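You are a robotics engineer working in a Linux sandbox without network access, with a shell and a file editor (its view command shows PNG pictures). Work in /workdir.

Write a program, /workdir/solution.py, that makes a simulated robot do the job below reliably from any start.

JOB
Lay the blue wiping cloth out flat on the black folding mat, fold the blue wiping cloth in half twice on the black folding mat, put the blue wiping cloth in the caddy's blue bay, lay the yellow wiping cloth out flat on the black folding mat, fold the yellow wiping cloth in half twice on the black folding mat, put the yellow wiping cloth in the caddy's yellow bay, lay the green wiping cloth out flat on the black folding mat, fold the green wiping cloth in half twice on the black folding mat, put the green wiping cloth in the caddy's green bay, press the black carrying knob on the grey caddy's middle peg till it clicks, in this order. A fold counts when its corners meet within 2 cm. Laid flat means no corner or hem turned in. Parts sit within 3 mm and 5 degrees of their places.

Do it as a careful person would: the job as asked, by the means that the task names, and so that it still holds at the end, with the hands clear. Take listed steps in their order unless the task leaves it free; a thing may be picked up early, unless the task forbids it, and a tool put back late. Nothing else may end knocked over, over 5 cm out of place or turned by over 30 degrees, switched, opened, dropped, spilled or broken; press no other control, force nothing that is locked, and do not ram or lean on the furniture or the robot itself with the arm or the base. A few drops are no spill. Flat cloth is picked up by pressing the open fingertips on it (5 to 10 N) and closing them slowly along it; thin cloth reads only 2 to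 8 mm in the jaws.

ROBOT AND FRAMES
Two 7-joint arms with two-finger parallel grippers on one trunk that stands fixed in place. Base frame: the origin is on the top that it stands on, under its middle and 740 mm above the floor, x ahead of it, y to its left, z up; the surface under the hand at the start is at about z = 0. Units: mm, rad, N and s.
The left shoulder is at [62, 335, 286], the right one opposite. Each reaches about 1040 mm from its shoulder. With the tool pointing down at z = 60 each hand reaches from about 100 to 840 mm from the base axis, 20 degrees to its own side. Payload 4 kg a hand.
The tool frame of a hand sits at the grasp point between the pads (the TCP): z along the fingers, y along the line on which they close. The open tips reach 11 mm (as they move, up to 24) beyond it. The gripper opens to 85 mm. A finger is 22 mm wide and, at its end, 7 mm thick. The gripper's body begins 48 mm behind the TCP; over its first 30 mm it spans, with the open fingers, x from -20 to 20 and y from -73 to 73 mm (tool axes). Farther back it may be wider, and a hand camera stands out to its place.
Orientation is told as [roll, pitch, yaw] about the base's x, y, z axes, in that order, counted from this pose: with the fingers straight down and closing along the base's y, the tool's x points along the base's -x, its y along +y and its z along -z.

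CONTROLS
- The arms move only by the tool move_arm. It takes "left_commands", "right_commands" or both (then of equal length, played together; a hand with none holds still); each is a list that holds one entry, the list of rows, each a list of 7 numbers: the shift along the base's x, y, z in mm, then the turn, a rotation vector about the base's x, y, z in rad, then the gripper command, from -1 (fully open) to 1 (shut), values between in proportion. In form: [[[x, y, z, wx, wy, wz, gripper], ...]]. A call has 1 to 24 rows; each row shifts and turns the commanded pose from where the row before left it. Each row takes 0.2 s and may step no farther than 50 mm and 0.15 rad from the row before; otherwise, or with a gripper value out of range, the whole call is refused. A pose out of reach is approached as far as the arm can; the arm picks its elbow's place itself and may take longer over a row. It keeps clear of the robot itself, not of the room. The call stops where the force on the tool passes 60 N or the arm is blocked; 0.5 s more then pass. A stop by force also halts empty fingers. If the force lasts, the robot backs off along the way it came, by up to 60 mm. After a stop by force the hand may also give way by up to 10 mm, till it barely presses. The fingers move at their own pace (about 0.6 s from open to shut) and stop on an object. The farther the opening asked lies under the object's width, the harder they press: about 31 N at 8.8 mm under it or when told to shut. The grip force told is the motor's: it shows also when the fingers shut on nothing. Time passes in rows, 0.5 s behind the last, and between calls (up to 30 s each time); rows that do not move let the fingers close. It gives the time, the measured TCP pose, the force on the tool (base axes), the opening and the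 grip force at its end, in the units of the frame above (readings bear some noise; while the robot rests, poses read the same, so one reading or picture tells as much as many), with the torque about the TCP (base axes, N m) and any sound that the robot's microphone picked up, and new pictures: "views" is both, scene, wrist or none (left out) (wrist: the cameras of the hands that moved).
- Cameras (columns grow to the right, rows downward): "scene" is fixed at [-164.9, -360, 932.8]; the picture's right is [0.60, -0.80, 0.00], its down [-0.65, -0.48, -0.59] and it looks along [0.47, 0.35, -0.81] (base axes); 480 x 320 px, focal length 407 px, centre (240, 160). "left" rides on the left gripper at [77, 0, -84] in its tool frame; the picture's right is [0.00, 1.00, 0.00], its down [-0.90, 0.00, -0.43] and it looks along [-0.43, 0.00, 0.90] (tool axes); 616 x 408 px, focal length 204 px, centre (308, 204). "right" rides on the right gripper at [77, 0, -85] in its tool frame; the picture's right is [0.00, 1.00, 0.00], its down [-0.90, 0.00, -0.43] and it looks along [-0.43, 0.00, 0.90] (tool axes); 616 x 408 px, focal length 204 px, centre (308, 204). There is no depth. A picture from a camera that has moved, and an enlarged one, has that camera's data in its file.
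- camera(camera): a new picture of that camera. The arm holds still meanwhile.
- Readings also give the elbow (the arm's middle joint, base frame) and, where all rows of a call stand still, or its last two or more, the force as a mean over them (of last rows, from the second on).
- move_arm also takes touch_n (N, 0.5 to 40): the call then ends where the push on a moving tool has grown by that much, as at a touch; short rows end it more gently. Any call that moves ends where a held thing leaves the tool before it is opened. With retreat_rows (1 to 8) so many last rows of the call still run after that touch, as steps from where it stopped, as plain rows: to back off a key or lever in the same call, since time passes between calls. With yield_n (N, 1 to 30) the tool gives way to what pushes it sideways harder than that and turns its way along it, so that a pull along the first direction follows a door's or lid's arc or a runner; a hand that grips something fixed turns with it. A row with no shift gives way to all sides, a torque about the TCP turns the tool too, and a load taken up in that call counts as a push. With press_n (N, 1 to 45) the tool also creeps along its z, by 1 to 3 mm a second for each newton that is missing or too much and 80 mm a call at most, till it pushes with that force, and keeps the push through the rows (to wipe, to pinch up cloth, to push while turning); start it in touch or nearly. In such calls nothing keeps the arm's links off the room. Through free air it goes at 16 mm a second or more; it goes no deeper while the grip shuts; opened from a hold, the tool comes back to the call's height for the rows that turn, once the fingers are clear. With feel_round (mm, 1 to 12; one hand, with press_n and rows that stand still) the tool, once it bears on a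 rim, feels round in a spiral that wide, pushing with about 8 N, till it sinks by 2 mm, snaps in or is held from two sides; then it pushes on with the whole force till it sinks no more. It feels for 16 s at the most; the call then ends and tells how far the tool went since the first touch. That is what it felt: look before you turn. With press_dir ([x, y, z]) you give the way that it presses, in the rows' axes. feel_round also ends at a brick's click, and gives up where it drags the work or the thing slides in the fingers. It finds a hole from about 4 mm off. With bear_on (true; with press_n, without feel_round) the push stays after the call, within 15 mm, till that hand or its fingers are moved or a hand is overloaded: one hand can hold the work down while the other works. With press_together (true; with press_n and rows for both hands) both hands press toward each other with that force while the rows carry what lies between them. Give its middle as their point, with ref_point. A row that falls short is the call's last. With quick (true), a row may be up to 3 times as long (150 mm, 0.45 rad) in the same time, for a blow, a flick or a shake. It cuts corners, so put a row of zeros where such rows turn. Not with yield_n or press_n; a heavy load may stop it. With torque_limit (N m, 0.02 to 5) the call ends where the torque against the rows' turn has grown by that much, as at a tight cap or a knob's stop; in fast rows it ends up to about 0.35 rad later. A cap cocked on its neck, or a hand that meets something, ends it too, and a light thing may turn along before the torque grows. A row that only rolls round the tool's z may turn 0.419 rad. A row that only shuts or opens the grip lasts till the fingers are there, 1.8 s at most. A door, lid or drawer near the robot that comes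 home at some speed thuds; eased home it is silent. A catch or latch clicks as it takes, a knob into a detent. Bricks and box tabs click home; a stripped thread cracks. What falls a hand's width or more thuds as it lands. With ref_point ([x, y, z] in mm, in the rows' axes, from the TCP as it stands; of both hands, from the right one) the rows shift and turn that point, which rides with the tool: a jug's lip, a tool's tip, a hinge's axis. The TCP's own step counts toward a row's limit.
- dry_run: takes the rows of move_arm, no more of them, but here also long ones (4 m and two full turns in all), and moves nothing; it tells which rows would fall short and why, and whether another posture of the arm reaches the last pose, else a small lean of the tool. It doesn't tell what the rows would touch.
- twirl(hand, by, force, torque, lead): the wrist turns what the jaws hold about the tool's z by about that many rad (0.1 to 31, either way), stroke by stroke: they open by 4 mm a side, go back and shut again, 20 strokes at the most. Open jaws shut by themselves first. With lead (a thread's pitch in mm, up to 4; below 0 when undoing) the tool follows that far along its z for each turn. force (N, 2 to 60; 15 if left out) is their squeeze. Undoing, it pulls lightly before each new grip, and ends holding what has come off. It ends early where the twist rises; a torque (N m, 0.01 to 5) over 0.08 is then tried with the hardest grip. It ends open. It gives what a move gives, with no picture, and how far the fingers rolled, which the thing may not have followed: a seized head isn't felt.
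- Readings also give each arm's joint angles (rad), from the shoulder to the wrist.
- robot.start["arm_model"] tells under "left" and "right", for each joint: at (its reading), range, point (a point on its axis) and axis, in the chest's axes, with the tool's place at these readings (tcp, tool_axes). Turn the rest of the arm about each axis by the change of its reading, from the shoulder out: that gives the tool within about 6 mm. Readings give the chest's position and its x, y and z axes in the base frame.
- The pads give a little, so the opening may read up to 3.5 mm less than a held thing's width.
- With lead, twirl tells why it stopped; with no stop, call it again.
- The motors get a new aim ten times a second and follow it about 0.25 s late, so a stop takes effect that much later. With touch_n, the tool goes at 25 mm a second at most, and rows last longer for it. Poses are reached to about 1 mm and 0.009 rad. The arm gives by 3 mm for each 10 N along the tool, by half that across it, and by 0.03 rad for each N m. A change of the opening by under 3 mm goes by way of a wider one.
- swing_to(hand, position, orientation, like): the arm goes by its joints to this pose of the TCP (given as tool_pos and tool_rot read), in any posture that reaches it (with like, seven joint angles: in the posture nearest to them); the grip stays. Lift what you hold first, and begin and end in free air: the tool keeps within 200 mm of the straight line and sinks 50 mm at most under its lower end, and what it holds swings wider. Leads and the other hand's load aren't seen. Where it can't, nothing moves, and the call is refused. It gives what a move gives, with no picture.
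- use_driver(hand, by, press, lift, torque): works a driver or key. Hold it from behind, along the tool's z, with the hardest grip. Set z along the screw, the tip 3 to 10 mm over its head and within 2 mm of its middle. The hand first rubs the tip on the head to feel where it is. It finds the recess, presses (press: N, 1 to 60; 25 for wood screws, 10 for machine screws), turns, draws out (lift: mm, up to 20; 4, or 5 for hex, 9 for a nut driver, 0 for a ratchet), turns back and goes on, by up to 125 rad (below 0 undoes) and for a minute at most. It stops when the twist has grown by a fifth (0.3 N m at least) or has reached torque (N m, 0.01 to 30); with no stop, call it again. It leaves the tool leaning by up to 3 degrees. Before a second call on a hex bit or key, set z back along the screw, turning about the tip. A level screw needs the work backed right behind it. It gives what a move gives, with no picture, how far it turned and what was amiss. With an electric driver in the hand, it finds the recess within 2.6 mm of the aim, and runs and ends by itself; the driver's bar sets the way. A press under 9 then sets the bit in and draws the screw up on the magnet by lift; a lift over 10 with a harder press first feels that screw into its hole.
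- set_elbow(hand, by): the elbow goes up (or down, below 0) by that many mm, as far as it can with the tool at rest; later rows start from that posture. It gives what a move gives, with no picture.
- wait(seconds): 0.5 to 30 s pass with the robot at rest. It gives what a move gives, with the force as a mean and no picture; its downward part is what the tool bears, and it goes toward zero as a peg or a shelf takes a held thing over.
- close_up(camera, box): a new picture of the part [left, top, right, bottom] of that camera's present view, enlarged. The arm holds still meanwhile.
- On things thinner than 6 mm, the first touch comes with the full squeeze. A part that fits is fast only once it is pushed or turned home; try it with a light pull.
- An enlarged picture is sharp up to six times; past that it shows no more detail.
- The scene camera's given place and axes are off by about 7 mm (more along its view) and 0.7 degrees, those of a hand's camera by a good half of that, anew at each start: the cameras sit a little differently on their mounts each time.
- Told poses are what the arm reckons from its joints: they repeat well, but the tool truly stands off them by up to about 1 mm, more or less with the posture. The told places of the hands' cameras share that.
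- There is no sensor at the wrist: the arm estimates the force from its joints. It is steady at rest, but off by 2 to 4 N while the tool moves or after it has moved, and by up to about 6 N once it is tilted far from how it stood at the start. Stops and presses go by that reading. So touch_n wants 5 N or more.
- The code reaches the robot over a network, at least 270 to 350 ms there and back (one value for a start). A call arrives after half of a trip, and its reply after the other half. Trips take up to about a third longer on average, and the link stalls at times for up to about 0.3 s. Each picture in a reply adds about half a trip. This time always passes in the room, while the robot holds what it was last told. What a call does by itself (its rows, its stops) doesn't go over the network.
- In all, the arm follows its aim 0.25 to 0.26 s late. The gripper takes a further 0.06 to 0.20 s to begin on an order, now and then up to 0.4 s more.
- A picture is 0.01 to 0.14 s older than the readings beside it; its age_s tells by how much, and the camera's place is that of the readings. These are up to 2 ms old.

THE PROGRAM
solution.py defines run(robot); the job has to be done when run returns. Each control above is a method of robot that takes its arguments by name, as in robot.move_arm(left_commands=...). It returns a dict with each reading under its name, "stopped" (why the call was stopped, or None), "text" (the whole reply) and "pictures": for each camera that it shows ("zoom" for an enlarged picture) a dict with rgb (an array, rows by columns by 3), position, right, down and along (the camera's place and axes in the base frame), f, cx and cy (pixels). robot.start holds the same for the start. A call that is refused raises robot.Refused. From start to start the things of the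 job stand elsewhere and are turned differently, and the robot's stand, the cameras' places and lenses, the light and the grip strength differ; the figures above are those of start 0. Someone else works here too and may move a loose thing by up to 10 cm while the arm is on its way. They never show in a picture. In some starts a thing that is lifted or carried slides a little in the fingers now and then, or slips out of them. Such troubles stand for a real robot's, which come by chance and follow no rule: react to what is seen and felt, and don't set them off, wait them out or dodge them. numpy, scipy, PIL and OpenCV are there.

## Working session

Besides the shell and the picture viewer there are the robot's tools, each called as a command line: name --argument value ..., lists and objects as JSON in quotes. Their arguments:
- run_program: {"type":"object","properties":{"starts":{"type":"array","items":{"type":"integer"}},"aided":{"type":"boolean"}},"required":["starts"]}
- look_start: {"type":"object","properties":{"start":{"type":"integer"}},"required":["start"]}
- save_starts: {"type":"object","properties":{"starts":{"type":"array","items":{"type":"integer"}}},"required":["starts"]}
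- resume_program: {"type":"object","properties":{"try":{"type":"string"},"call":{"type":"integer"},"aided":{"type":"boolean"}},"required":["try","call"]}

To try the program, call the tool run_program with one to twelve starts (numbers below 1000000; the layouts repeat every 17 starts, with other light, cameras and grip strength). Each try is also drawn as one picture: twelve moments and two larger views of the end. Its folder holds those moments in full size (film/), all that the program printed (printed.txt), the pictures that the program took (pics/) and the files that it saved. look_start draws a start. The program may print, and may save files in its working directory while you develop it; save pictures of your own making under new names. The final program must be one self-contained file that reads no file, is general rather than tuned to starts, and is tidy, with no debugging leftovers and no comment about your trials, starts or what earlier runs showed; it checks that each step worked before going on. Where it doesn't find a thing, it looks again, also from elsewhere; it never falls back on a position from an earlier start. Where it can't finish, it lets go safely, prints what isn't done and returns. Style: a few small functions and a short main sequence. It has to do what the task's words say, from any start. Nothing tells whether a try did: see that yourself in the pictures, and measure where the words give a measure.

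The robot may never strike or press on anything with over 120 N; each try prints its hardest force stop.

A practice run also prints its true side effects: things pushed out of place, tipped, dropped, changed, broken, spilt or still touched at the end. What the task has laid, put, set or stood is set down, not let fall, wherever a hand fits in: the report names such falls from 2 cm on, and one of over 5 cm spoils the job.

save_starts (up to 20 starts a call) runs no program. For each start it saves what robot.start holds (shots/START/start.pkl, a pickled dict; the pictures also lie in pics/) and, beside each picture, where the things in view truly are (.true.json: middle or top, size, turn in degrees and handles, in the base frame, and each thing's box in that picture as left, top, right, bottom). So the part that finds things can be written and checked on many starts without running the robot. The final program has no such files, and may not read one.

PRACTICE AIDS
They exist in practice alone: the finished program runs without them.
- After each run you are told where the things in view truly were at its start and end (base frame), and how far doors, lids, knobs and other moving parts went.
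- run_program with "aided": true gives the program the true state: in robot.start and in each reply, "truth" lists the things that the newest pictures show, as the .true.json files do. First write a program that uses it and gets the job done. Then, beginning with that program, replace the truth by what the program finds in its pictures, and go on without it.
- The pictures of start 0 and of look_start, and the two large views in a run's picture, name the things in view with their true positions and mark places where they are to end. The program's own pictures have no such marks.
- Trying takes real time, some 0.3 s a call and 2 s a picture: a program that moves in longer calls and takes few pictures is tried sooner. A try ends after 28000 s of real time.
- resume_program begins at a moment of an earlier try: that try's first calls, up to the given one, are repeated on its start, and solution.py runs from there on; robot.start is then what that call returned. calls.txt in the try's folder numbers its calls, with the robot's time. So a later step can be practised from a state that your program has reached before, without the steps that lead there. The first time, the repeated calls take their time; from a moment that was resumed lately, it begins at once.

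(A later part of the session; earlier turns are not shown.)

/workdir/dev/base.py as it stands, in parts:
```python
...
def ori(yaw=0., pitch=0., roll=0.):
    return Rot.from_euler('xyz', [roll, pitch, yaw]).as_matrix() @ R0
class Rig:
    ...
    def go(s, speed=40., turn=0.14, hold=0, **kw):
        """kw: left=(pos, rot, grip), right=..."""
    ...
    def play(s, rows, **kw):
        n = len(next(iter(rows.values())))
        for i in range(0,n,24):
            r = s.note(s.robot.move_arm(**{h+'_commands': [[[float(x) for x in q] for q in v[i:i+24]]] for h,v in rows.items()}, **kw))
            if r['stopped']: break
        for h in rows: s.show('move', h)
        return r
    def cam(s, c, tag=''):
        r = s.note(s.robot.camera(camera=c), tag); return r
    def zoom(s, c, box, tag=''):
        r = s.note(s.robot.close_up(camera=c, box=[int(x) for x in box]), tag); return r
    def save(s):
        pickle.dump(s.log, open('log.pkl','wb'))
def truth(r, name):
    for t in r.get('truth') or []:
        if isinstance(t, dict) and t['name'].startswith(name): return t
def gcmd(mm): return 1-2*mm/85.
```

run_program --starts '[0]' --aided true

```text
start 0: the program ran to its end; ended at 18 s after 13 calls; force stops 0; side effects: none; picture: runs/002_start0/film.png
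truly, at the start (base frame, mm): blue wiping cloth middle [311.0, -80.0, 17.0], its own corners [[380.0, 11.0, 3.0], [357.0, -106.0, 3.0], [292.0, -200.0, 23.0], [257.0, -50.0, 3.0]], 40% lying open; black folding mat top [360.0, -95.0, 2.0], turned -90.0 degrees; caddy's blue bay top [278.0, 166.0, 4.0], turned -90.0 degrees; yellow wiping cloth middle [267.0, -376.0, 16.0], its own corners [[228.0, -382.0, 1.0], [260.0, -469.0, 2.0], [338.0, -311.0, 1.0], [189.0, -277.0, 3.0]], 41% lying open; caddy's yellow bay top [278.0, 331.0, 4.0], turned -90.0 degrees; green wiping cloth middle [505.0, -386.0, 14.0], its own corners [[393.0, -314.0, 1.0], [535.0, -343.0, 1.0], [596.0, -387.0, 1.0], [523.0, -507.0, 7.0]], 40% lying open; caddy's green bay top [443.0, 166.0, 4.0], turned -90.0 degrees; black carrying knob middle [510.0, 359.0, 29.0], turned -4.0 degrees; hand paste tin middle [670.0, -260.0, 30.0], turned -90.0 degrees; hairnet box middle [670.0, -460.0, 35.0], turned -87.0 degrees; glove box middle [670.0, 140.0, 30.0], turned -93.0 degrees; grey caddy middle [360.0, 248.0, 27.0], turned -90.0 degrees; swab box middle [670.0, -70.0, 23.0], turned -91.0 degrees
truly, at the end (base frame, mm): blue wiping cloth middle [310.0, -75.0, 16.0], its own corners [[380.0, 23.0, 3.0], [362.0, -104.0, 3.0], [292.0, -200.0, 23.0], [257.0, -50.0, 3.0]], 43% lying open; black folding mat top [360.0, -95.0, 2.0], turned -90.0 degrees; caddy's blue bay top [278.0, 166.0, 4.0], turned -90.0 degrees; yellow wiping cloth middle [267.0, -376.0, 16.0], its own corners [[228.0, -382.0, 1.0], [260.0, -469.0, 2.0], [338.0, -311.0, 1.0], [189.0, -277.0, 3.0]], 41% lying open; caddy's yellow bay top [278.0, 331.0, 4.0], turned -90.0 degrees; green wiping cloth middle [505.0, -386.0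, 14.0], its own corners [[393.0, -314.0, 1.0], [535.0, -343.0, 1.0], [596.0, -387.0, 1.0], [523.0, -507.0, 7.0]], 40% lying open; caddy's green bay top [443.0, 166.0, 4.0], turned -90.0 degrees; black carrying knob middle [510.0, 359.0, 29.0], turned -4.0 degrees; grey caddy middle [360.0, 248.0, 27.0], turned -90.0 degrees
, -0.002] F=[0.3, -1.2, 0.5] o=40.7 ff=0.1 stop=stopped in row 9 (right hand): the force on the tool changed by as much as was asked; the commanded pose now lies on the row's line, as far along as the tool got
[  24.2] t=13.1 move right p=[373.2, 0.6, 27.2] r=[0.002, -0.007, 0.0] F=[-0.5, -1.6, 8.4] o=0.0 ff=24.9 stop=None
t: 13.1
left_tool_pos: [350.3, 299.3, 350.3]
left_tool_rot: [0.0, 0.0, 0.0]
left_contact_force: [-0.4, 1.5, -0.9]
left_mean force: [-0.53, 1.33, -0.92]
left_wrist_torque: [-0.12, -0.07, 0.1]
left_opening: 85.3
left_finger_force: 0.2
left_joint angles: [-0.086, -0.042, -0.176, 1.759, -0.007, 1.422, 3.053]
left_elbow: [41.0, 334.2, 706.1]
right_tool_pos: [373.2, 0.6, 27.2]
right_tool_rot: [0.002, -0.007, 0.0]
right_contact_force: [-0.5, -1.6, 8.4]
right_mean force: [-0.35, -1.76, 7.82]
right_wrist_torque: [0.17, -0.05, 0.0]
right_opening: 0.0
right_finger_force: 24.9
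right_joint angles: [0.342, 0.892, -0.754, 1.808, 0.852, 0.794, 1.595]
right_elbow: [368.0, -228.0, 553.0]
right joints allow a turn about the tool's z of: [6.283, -1.745]
chest position: [0.2, 0.0, 285.8]
chest axes: [[1.0, 0.0, 0.0001], [0.0, 1.0, 0.0], [-0.0001, 0.0, 1.0]]
{'name': 'blue wiping cloth', 'centre': [310.0, -74.0, 16.0], 'corners': [[401.0, -40.0, 21.0], [342.0, 11.0, 3.0], [202.0, -67.0, 12.0], [292.0, -200.0, 23.0]], 'top_z': 49.0, 'own_corners': [[376.0, 4.0, 2.0], [362.0, -104.0, 3.0], [292.0, -200.0, 23.0], [257.0, -50.0, 3.0]], 'lies_open': 0.42}
[  31.1] t=16.4 move right p=[359.3, -95.7, 376.3] r=[0.004, -0.01, 0.0] F=[0.8, 0.0, 0.5] o=40.0 ff=0.1 stop=None
{'name': 'blue wiping cloth', 'centre': [310.0, -75.0, 16.0], 'corners': [[391.0, -84.0, 26.0], [380.0, 23.0, 3.0], [201.0, -67.0, 12.0], [292.0, -200.0, 23.0]], 'top_z': 48.0, 'own_corners': [[380.0, 23.0, 3.0], [362.0, -104.0, 3.0], [292.0, -200.0, 23.0], [257.0, -50.0, 3.0]], 'lies_open': 0.43}
{'name': 'blue wiping cloth', 'centre': [310.0, -75.0, 16.0], 'corners': [[391.0, -84.0, 26.0], [380.0, 23.0, 3.0], [201.0, -67.0, 12.0], [292.0, -200.0, 23.0]], 'top_z': 48.0, 'own_corners': [[380.0, 23.0, 3.0], [362.0, -104.0, 3.0], [292.0, -200.0, 23.0], [257.0, -50.0, 3.0]], 'lies_open': 0.43}
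{'name': 'blue wiping cloth', 'centre': [310.0, -75.0, 16.0], 'corners': [[391.0, -84.0, 26.0], [380.0, 23.0, 3.0], [201.0, -67.0, 12.0], [292.0, -200.0, 23.0]], 'top_z': 48.0, 'own_corners': [[380.0, 23.0, 3.0], [362.0, -104.0, 3.0], [292.0, -200.0, 23.0], [257.0, -50.0, 3.0]], 'lies_open': 0.43}
33.616215467453
```

```bash
ls /workdir
```

```text
dev
pics
runs
shots
solution.py
start0
v
```

```bash
cd /workdir/runs/002_start0; ls -R; cat calls.txt | cut -c1-250; cut -c1-420 printed.txt | head -60
```

```text
.:
calls.txt
film
film.png
log.pkl
pics
printed.txt
solution.py

./film:
00_0s.png
01_0s.png
02_7s.png
03_7s.png
04_7s.png
05_13s.png
06_13s.png
07_17s.png
08_17s.png
09_17s.png
10_18s.png
11_18s.png

./pics:
000_left.json
000_left.png
000_right.json
000_right.png
000_scene.json
000_scene.png
002_right.json
002_right.png
003_zoom.json
003_zoom.png
004_zoom.json
004_zoom.png
008_right.json
008_right.png
011_right.json
011_right.png
013_right.json
013_right.png
014_scene.json
014_scene.png
015_left.json
015_left.png
1 3.1 s move_arm
2 3.4 s camera
3 3.9 s close_up
4 4.4 s close_up
5 6.6 s move_arm
6 9.3 s move_arm
7 9.7 s camera
8 13.1 s move_arm
9 13.4 s camera
10 16.4 s move_arm
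11 16.8 s camera
12 17.3 s camera
13 17.8 s camera
<class 'list'> [{'name': 'blue wiping cloth', 'centre': [311.0, -80.0, 17.0], 'corners': [[391.0, -92.0, 23.0], [380.0, 11.0, 3.0], [204.0, -67.0, 11.0], [292.0, -200.0, 23.0]], 'top_z': 48.0, 'own_corners': [[380.0, 11.0, 3.0], [357.0, -106.0, 3.0], [292.0, -200.0, 23.0], [257.0, -50.0, 3.0]], 'lies_open': 0.4}, {'name': 'black folding mat', 'top': [360.0, -95.0, 2.0], 'size': [300.0, 332.0], 'yaw': -90.0}, {'name':
[   2.9] t=3.1 move left p=[350.4, 299.2, 350.2] r=[0.0, 0.0, 0.0] F=[-1.0, 1.0, 0.1] o=85.3 ff=0.1 stop=None
[   2.9] t=3.1 move right p=[330.2, -80.2, 259.7] r=[-0.002, 0.444, 0.002] F=[0.5, -2.4, 0.6] o=85.3 ff=0.0 stop=None
taken
dict_keys(['stopped', 'text', 'taken', 'truth', 'pictures'])
[{'name': 'blue wiping cloth', 'centre': [311.0, -80.0, 17.0], 'corners': [[391.0, -92.0, 23.0], [380.0, 11.0, 3.0], [204.0, -67.0, 11.0], [292.0, -200.0, 23.0]], 'top_z': 48.0, 'own_corners': [[380.0, 11.0, 3.0], [357.0, -106.0, 3.0], [292.0, -200.0, 23.0], [257.0, -50.0, 3.0]], 'lies_open': 0.4}, {'name': 'black folding mat', 'top': [360.0, -95.0, 2.0], 'size': [300.0, 332.0], 'yaw': -90.0}, {'name': "caddy's blue 
3.758665084838867
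2.04 times; it has an f, cx and cy of its own
{'position': array([296.2, -80. , 369. ]), 'right': array([-0.0022,  1.    , -0.0011]), 'down': array([1.    , 0.0022, 0.0012]), 'along': array([ 0.0012, -0.0011, -1.    ]), 'f': 416.1, 'cx': 308.0, 'cy': 204.0, 'age_s': 0.024, 'rgb': (408, 616, 3)}
4.661197900772095
{'position': array([296.2, -80. , 369. ]), 'right': array([-0.0022,  1.    , -0.0011]), 'down': array([1.    , 0.0022, 0.0011]), 'along': array([ 0.0011, -0.0011, -1.    ]), 'f': 832.3, 'cx': 308.0, 'cy': 204.0, 'age_s': 0.023, 'rgb': (408, 616, 3)}
[   7.5] t=6.6 move right p=[371.7, 0.1, 59.9] r=[0.0, -0.002, -0.002] F=[1.0, -2.5, 0.8] o=40.7 ff=0.0 stop=None
[  13.6] t=9.3 move right p=[372.5, 0.4, 25.9] r=[0.0, -0.005, -0.002] F=[0.3, -1.2, 0.5] o=40.7 ff=0.1 stop=stopped in row 9 (right hand): the force on the tool changed by as much as was asked; the commanded pose now lies on the row's line, as far along as the tool got
[  24.2] t=13.1 move right p=[373.2, 0.6, 27.2] r=[0.002, -0.007, 0.0] F=[-0.5, -1.6, 8.4] o=0.0 ff=24.9 stop=None
t: 13.1
left_tool_pos: [350.3, 299.3, 350.3]
left_tool_rot: [0.0, 0.0, 0.0]
left_contact_force: [-0.4, 1.5, -0.9]
left_mean force: [-0.53, 1.33, -0.92]
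left_wrist_torque: [-0.12, -0.07, 0.1]
left_opening: 85.3
left_finger_force: 0.2
left_joint angles: [-0.086, -0.042, -0.176, 1.759, -0.007, 1.422, 3.053]
left_elbow: [41.0, 334.2, 706.1]
right_tool_pos: [373.2, 0.6, 27.2]
right_tool_rot: [0.002, -0.007, 0.0]
right_contact_force: [-0.5, -1.6, 8.4]
right_mean force: [-0.35, -1.76, 7.82]
right_wrist_torque: [0.17, -0.05, 0.0]
right_opening: 0.0
right_finger_force: 24.9
right_joint angles: [0.342, 0.892, -0.754, 1.808, 0.852, 0.794, 1.595]
right_elbow: [368.0, -228.0, 553.0]
right joints allow a turn about the tool's z of: [6.283, -1.745]
chest position: [0.2, 0.0, 285.8]
chest axes: [[1.0, 0.0, 0.0001], [0.0, 1.0, 0.0], [-0.0001, 0.0, 1.0]]
{'name': 'blue wiping cloth', 'centre': [310.0, -74.0, 16.0], 'corners': [[401.0, -40.0, 21.0], [342.0, 11.0, 3.0], [202.0, -67.0, 12.0], [292.0, -200.0, 23.0]], 'top_z': 49.0, 'own_corners': [[376.0, 4.0, 2.0], [362.0, -104.0, 3.0], [292.0, -200.0, 23.0], [257.0, -50.0, 3.0]], 'lies_open': 0.42}
[  31.1] t=16.4 move right p=[359.3, -95.7, 376.3] r=[0.004, -0.01, 0.0] F=[0.8, 0.0, 0.5] o=40.0 ff=0.1 stop=None
{'name': 'blue wiping cloth', 'centre': [310.0, -75.0, 16.0], 'corners': [[391.0, -84.0, 26.0], [380.0, 23.0, 3.0], [201.0, -67.0, 12.0], [292.0, -200.0, 23.0]], 'top_z': 48.0, 'own_corners': [[380.0, 23.0, 3.0], [362.0, -104.0, 3.0], [292.0, -200.0, 23.0], [257.0, -50.0, 3.0]], 'lies_open': 0.43}
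{'name': 'blue wiping cloth', 'centre': [310.0, -75.0, 16.0], 'corners': [[391.0, -84.0, 26.0], [380.0, 23.0, 3.0], [201.0, -67.0, 12.0], [292.0, -200.0, 23.0]], 'top_z': 48.0, 'own_corners': [[380.0, 23.0, 3.0], [362.0, -104.0, 3.0], [292.0, -200.0, 23.0], [257.0, -50.0, 3.0]], 'lies_open': 0.43}
{'name': 'blue wiping cloth', 'centre': [310.0, -75.0, 16.0], 'corners': [[391.0, -84.0, 26.0], [380.0, 23.0, 3.0], [201.0, -67.0, 12.0], [292.0, -200.0, 23.0]], 'top_z': 48.0, 'own_corners': [[380.0, 23.0, 3.0], [362.0, -104.0, 3.0], [292.0, -200.0, 23.0], [257.0, -50.0, 3.0]], 'lies_open': 0.43}
33.616215467453
```

View /workdir/runs/002_start0/film.png

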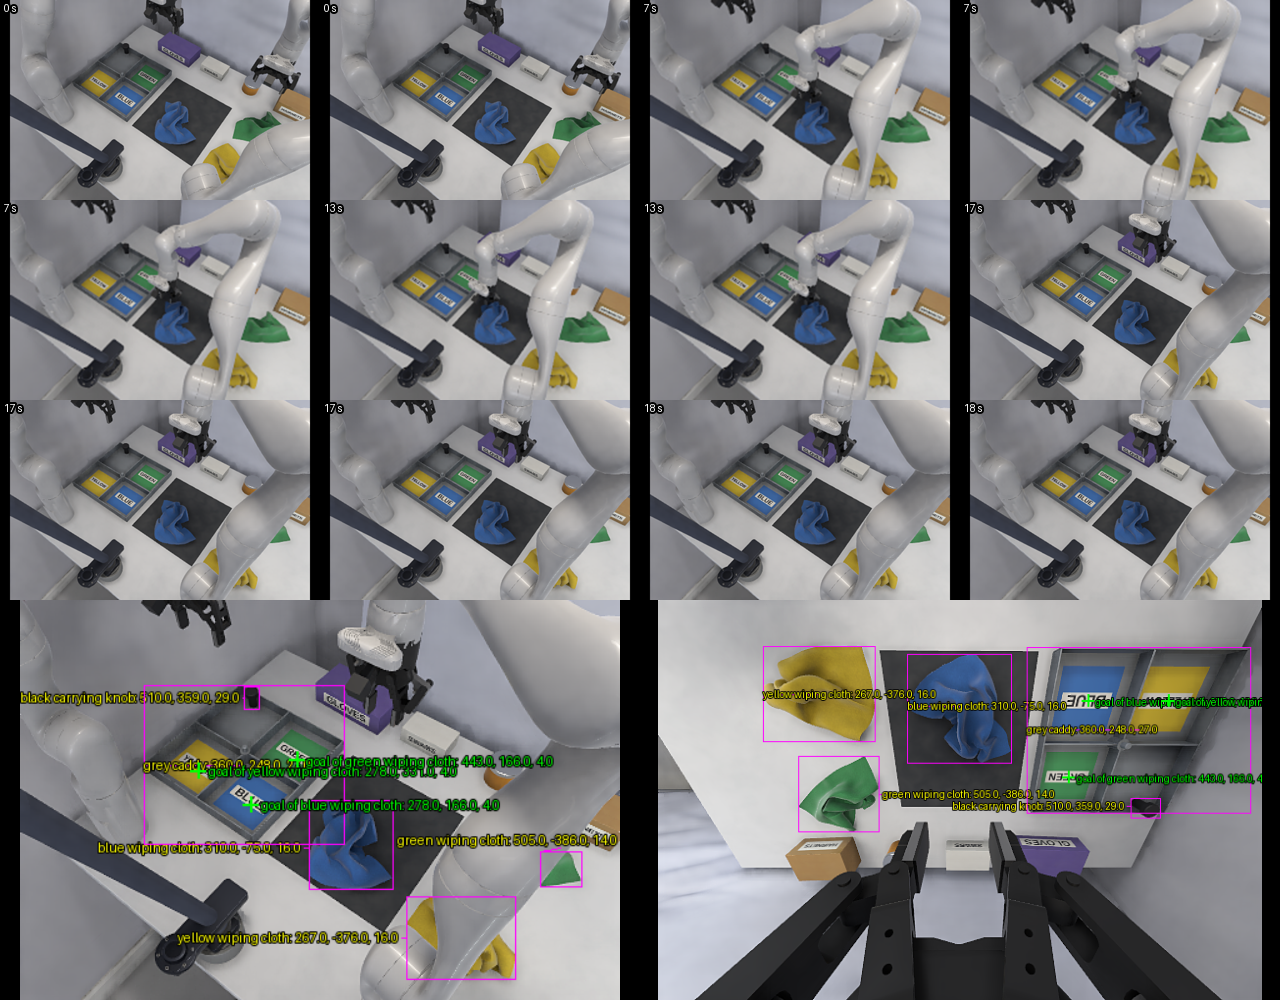

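```bash
cd /workdir && cat > dev/m.py <<'E'
import sys, cv2, numpy as np, os
# usage: m.py out cols files...
out, cols = sys.argv[1], int(sys.argv[2]); fs = sys.argv[3:]
W = int(os.environ.get('W', 616)); H = int(W*408/616)
ims=[]
for f in fs:
    im=cv2.imread(f); im=cv2.resize(im,(W,H),interpolation=cv2.INTER_AREA if im.shape[1]>W else cv2.INTER_CUBIC)
    cv2.putText(im,os.path.basename(f)[:-4],(3,14),0,0.5,(0,0,255),1); ims.append(im)
while len(ims)%cols: ims.append(ims[0]*0)
cv2.imwrite(out,np.vstack([np.hstack(ims[i:i+cols]) for i in range(0,len(ims),cols)]))
E
P=runs/002_start0/pics; python3 dev/m.py v/a.png 2 $P/002_right.png $P/003_zoom.png $P/004_zoom.png $P/008_right.png $P/011_right.png $P/015_left.png
```

```text
(no output)
```

View /workdir/v/a.png

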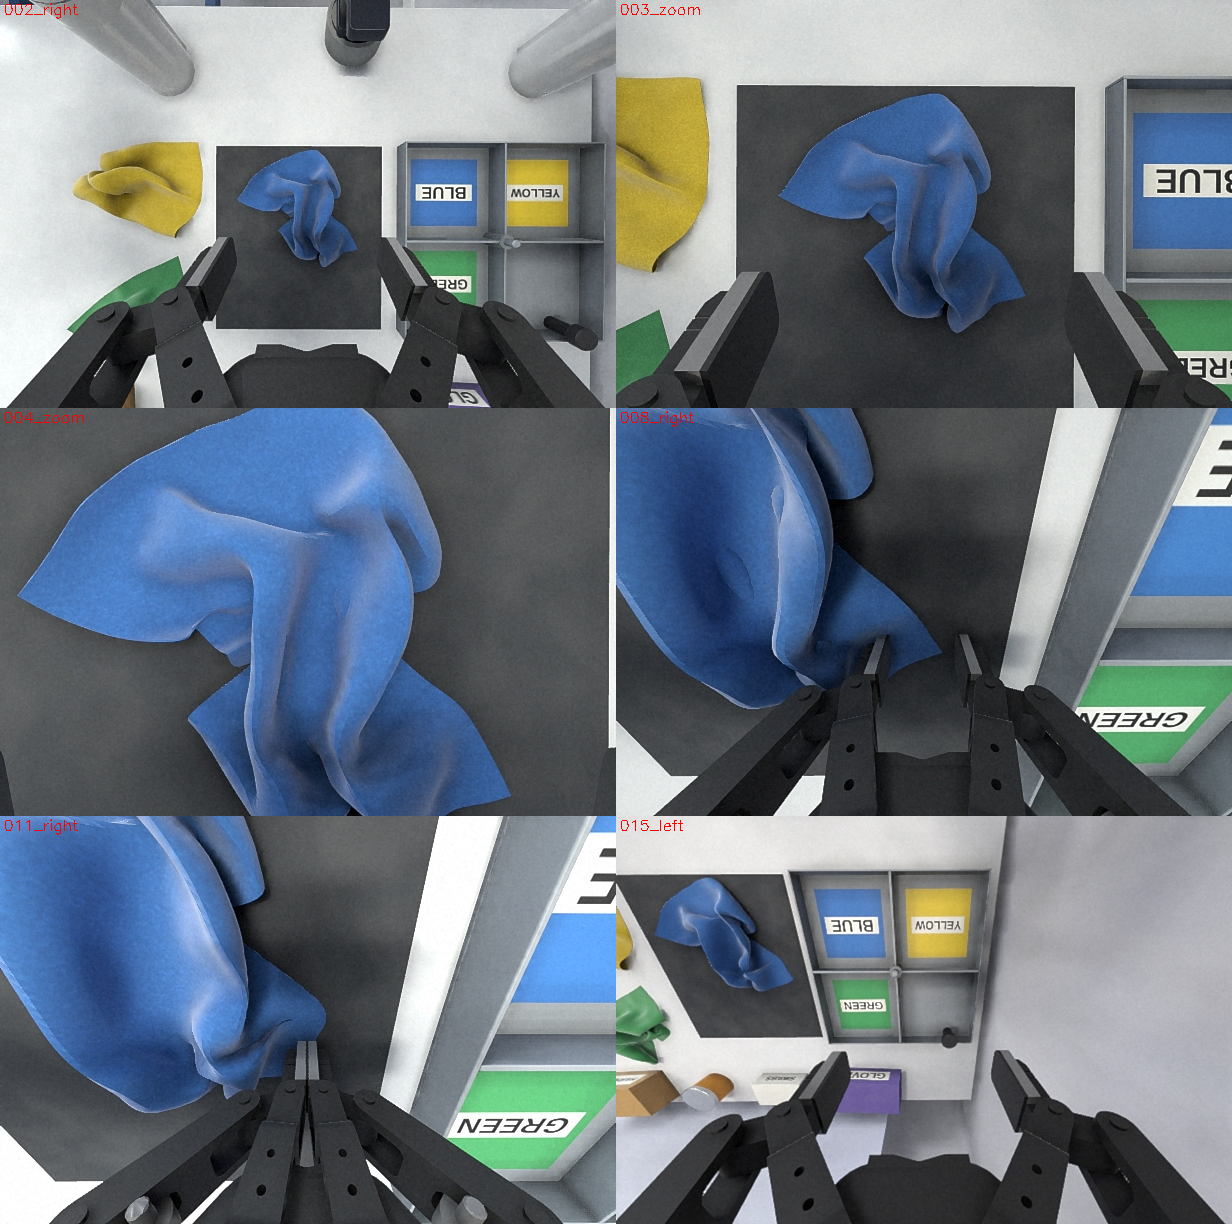

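```bash
cd /workdir && python3 - <<'E'
import pickle
L=pickle.load(open('runs/002_start0/log.pkl','rb'))
for tag,r in L:
    print([k for k in r.keys() if 'left' not in k], r.get('truth') and r['truth'][0].get('own_corners'))
E
sed -i 's/        for h in rows: s.show/        for h in rows: s.grip[h] = rows[h][-1][6]\n        for h in rows: s.show/' dev/base.py
cat > dev/e2.py <<'E'
def oc(r,n='blue'):
    t=truth(r,n); 
    if t: print('   truth',t['own_corners'],t['lies_open'],t['top_z'],t['centre'])
    return t
def wrap(a,p=np.pi): return (a+p/2)%p-p/2
def run(robot):
    g = Rig(robot)
    try:
        t=oc(robot.start)
        C=np.array(t['own_corners']); m=np.array(t['centre'])
        i=np.argmax(np.linalg.norm((C-m)[:,:2],axis=1)); c=C[i]
        u=(m-c)[:2]; u/=np.linalg.norm(u)
        yaw=wrap(np.arctan2(u[1],u[0])-np.pi/2)
        p=c[:2]+u*18
        g.go(left=([350,300,300],ori(0),None), right=([*p,150],ori(yaw),gcmd(45)))
        g.go(right=([*p,36],ori(yaw),None))
        r=g.play({'right':[[0,0,0,0,0,0,gcmd(45)]]*3+[[0,0,0,0,0,0,gcmd(45-5*i)] for i in range(1,10)]+[[0,0,0,0,0,0,1]]*1}, press_n=7)
        oc(g.cam('right'))
        g.go(right=([*p,120],None,None))
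        oc(g.cam('right'))
        g.go(right=([360,-95,400],ori(0),None),left=([380,250,260],ori(0,0,-1.3),None),hold=3)
        oc(g.cam('right')); g.cam('scene'); g.cam('left')
        g.go(right=([420,-95,330],ori(0),None))
        g.go(right=([360,-95,180],ori(0),None))
        g.cam('left')
        g.go(right=([200,-95,40],ori(0),None))
        g.go(right=(None,None,gcmd(40)),hold=2)
        g.go(right=([200,-95,140],ori(0),None))
        g.go(right=([400,-95,260],ori(0,0.3),-1))
        oc(g.zoom('right',[188,84,428,244]))
        print(time.time()-g.t0)
    finally:
        g.save()
E
cat dev/base.py dev/e2.py > solution.py
```

```text
['stopped', 'text', 't', 'right_tool_pos', 'right_tool_rot', 'right_contact_force', 'right_wrist_torque', 'right_opening', 'right_finger_force', 'right_joint angles', 'right_elbow', "right joints allow a turn about the tool's z of", 'chest position', 'chest axes', 'truth', 'pictures'] [[380.0, 11.0, 3.0], [357.0, -106.0, 3.0], [292.0, -200.0, 23.0], [257.0, -50.0, 3.0]]
['stopped', 'text', 'taken', 'truth', 'pictures'] [[380.0, 11.0, 3.0], [357.0, -106.0, 3.0], [292.0, -200.0, 23.0], [257.0, -50.0, 3.0]]
['stopped', 'text', '2.04 times; it has an f, cx and cy of its own', 'truth', 'pictures'] [[380.0, 11.0, 3.0], [357.0, -106.0, 3.0], [292.0, -200.0, 23.0], [257.0, -50.0, 3.0]]
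['stopped', 'text', '4.08 times; it has an f, cx and cy of its own', 'truth', 'pictures'] [[380.0, 11.0, 3.0], [357.0, -106.0, 3.0], [292.0, -200.0, 23.0], [257.0, -50.0, 3.0]]
['stopped', 'text', 't', 'right_tool_pos', 'right_tool_rot', 'right_contact_force', 'right_wrist_torque', 'right_opening', 'right_finger_force', 'right_joint angles', 'right_elbow', "right joints allow a turn about the tool's z of", 'chest position', 'chest axes', 'truth', 'pictures'] [[380.0, 11.0, 3.0], [357.0, -106.0, 3.0], [292.0, -200.0, 23.0], [257.0, -50.0, 3.0]]
['stopped', 'text', 't', 'right_tool_pos', 'right_tool_rot', 'right_contact_force', 'right_wrist_torque', 'right_opening', 'right_finger_force', 'right_joint angles', 'right_elbow', "right joints allow a turn about the tool's z of", 'chest position', 'chest axes', 'stopped in row 9 (right hand)', 'truth', 'pictures'] [[377.0, 13.0, 3.0], [357.0, -106.0, 3.0], [292.0, -200.0, 23.0], [257.0, -50.0, 3.0]]
['stopped', 'text', 'taken', 'truth', 'pictures'] [[377.0, 13.0, 3.0], [357.0, -106.0, 3.0], [292.0, -200.0, 23.0], [257.0, -50.0, 3.0]]
['stopped', 'text', 't', 'right_tool_pos', 'right_tool_rot', 'right_contact_force', 'right_mean force', 'right_wrist_torque', 'right_opening', 'right_finger_force', 'right_joint angles', 'right_elbow', "right joints allow a turn about the tool's z of", 'chest position', 'chest axes', 'truth', 'pictures'] [[376.0, 4.0, 2.0], [362.0, -104.0, 3.0], [292.0, -200.0, 23.0], [257.0, -50.0, 3.0]]
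['stopped', 'text', 'taken', 'truth', 'pictures'] [[376.0, 4.0, 2.0], [362.0, -104.0, 3.0], [292.0, -200.0, 23.0], [257.0, -50.0, 3.0]]
['stopped', 'text', 't', 'right_tool_pos', 'right_tool_rot', 'right_contact_force', 'right_wrist_torque', 'right_opening', 'right_finger_force', 'right_joint angles', 'right_elbow', "right joints allow a turn about the tool's z of", 'chest position', 'chest axes', 'truth', 'pictures'] [[380.0, 23.0, 3.0], [362.0, -104.0, 3.0], [292.0, -200.0, 23.0], [257.0, -50.0, 3.0]]
['stopped', 'text', 'taken', 'truth', 'pictures'] [[380.0, 23.0, 3.0], [362.0, -104.0, 3.0], [292.0, -200.0, 23.0], [257.0, -50.0, 3.0]]
['stopped', 'text', 'taken', 'truth', 'pictures'] [[380.0, 23.0, 3.0], [362.0, -104.0, 3.0], [292.0, -200.0, 23.0], [257.0, -50.0, 3.0]]
['stopped', 'text', 'taken', 'truth', 'pictures'] [[380.0, 23.0, 3.0], [362.0, -104.0, 3.0], [292.0, -200.0, 23.0], [257.0, -50.0, 3.0]]
```

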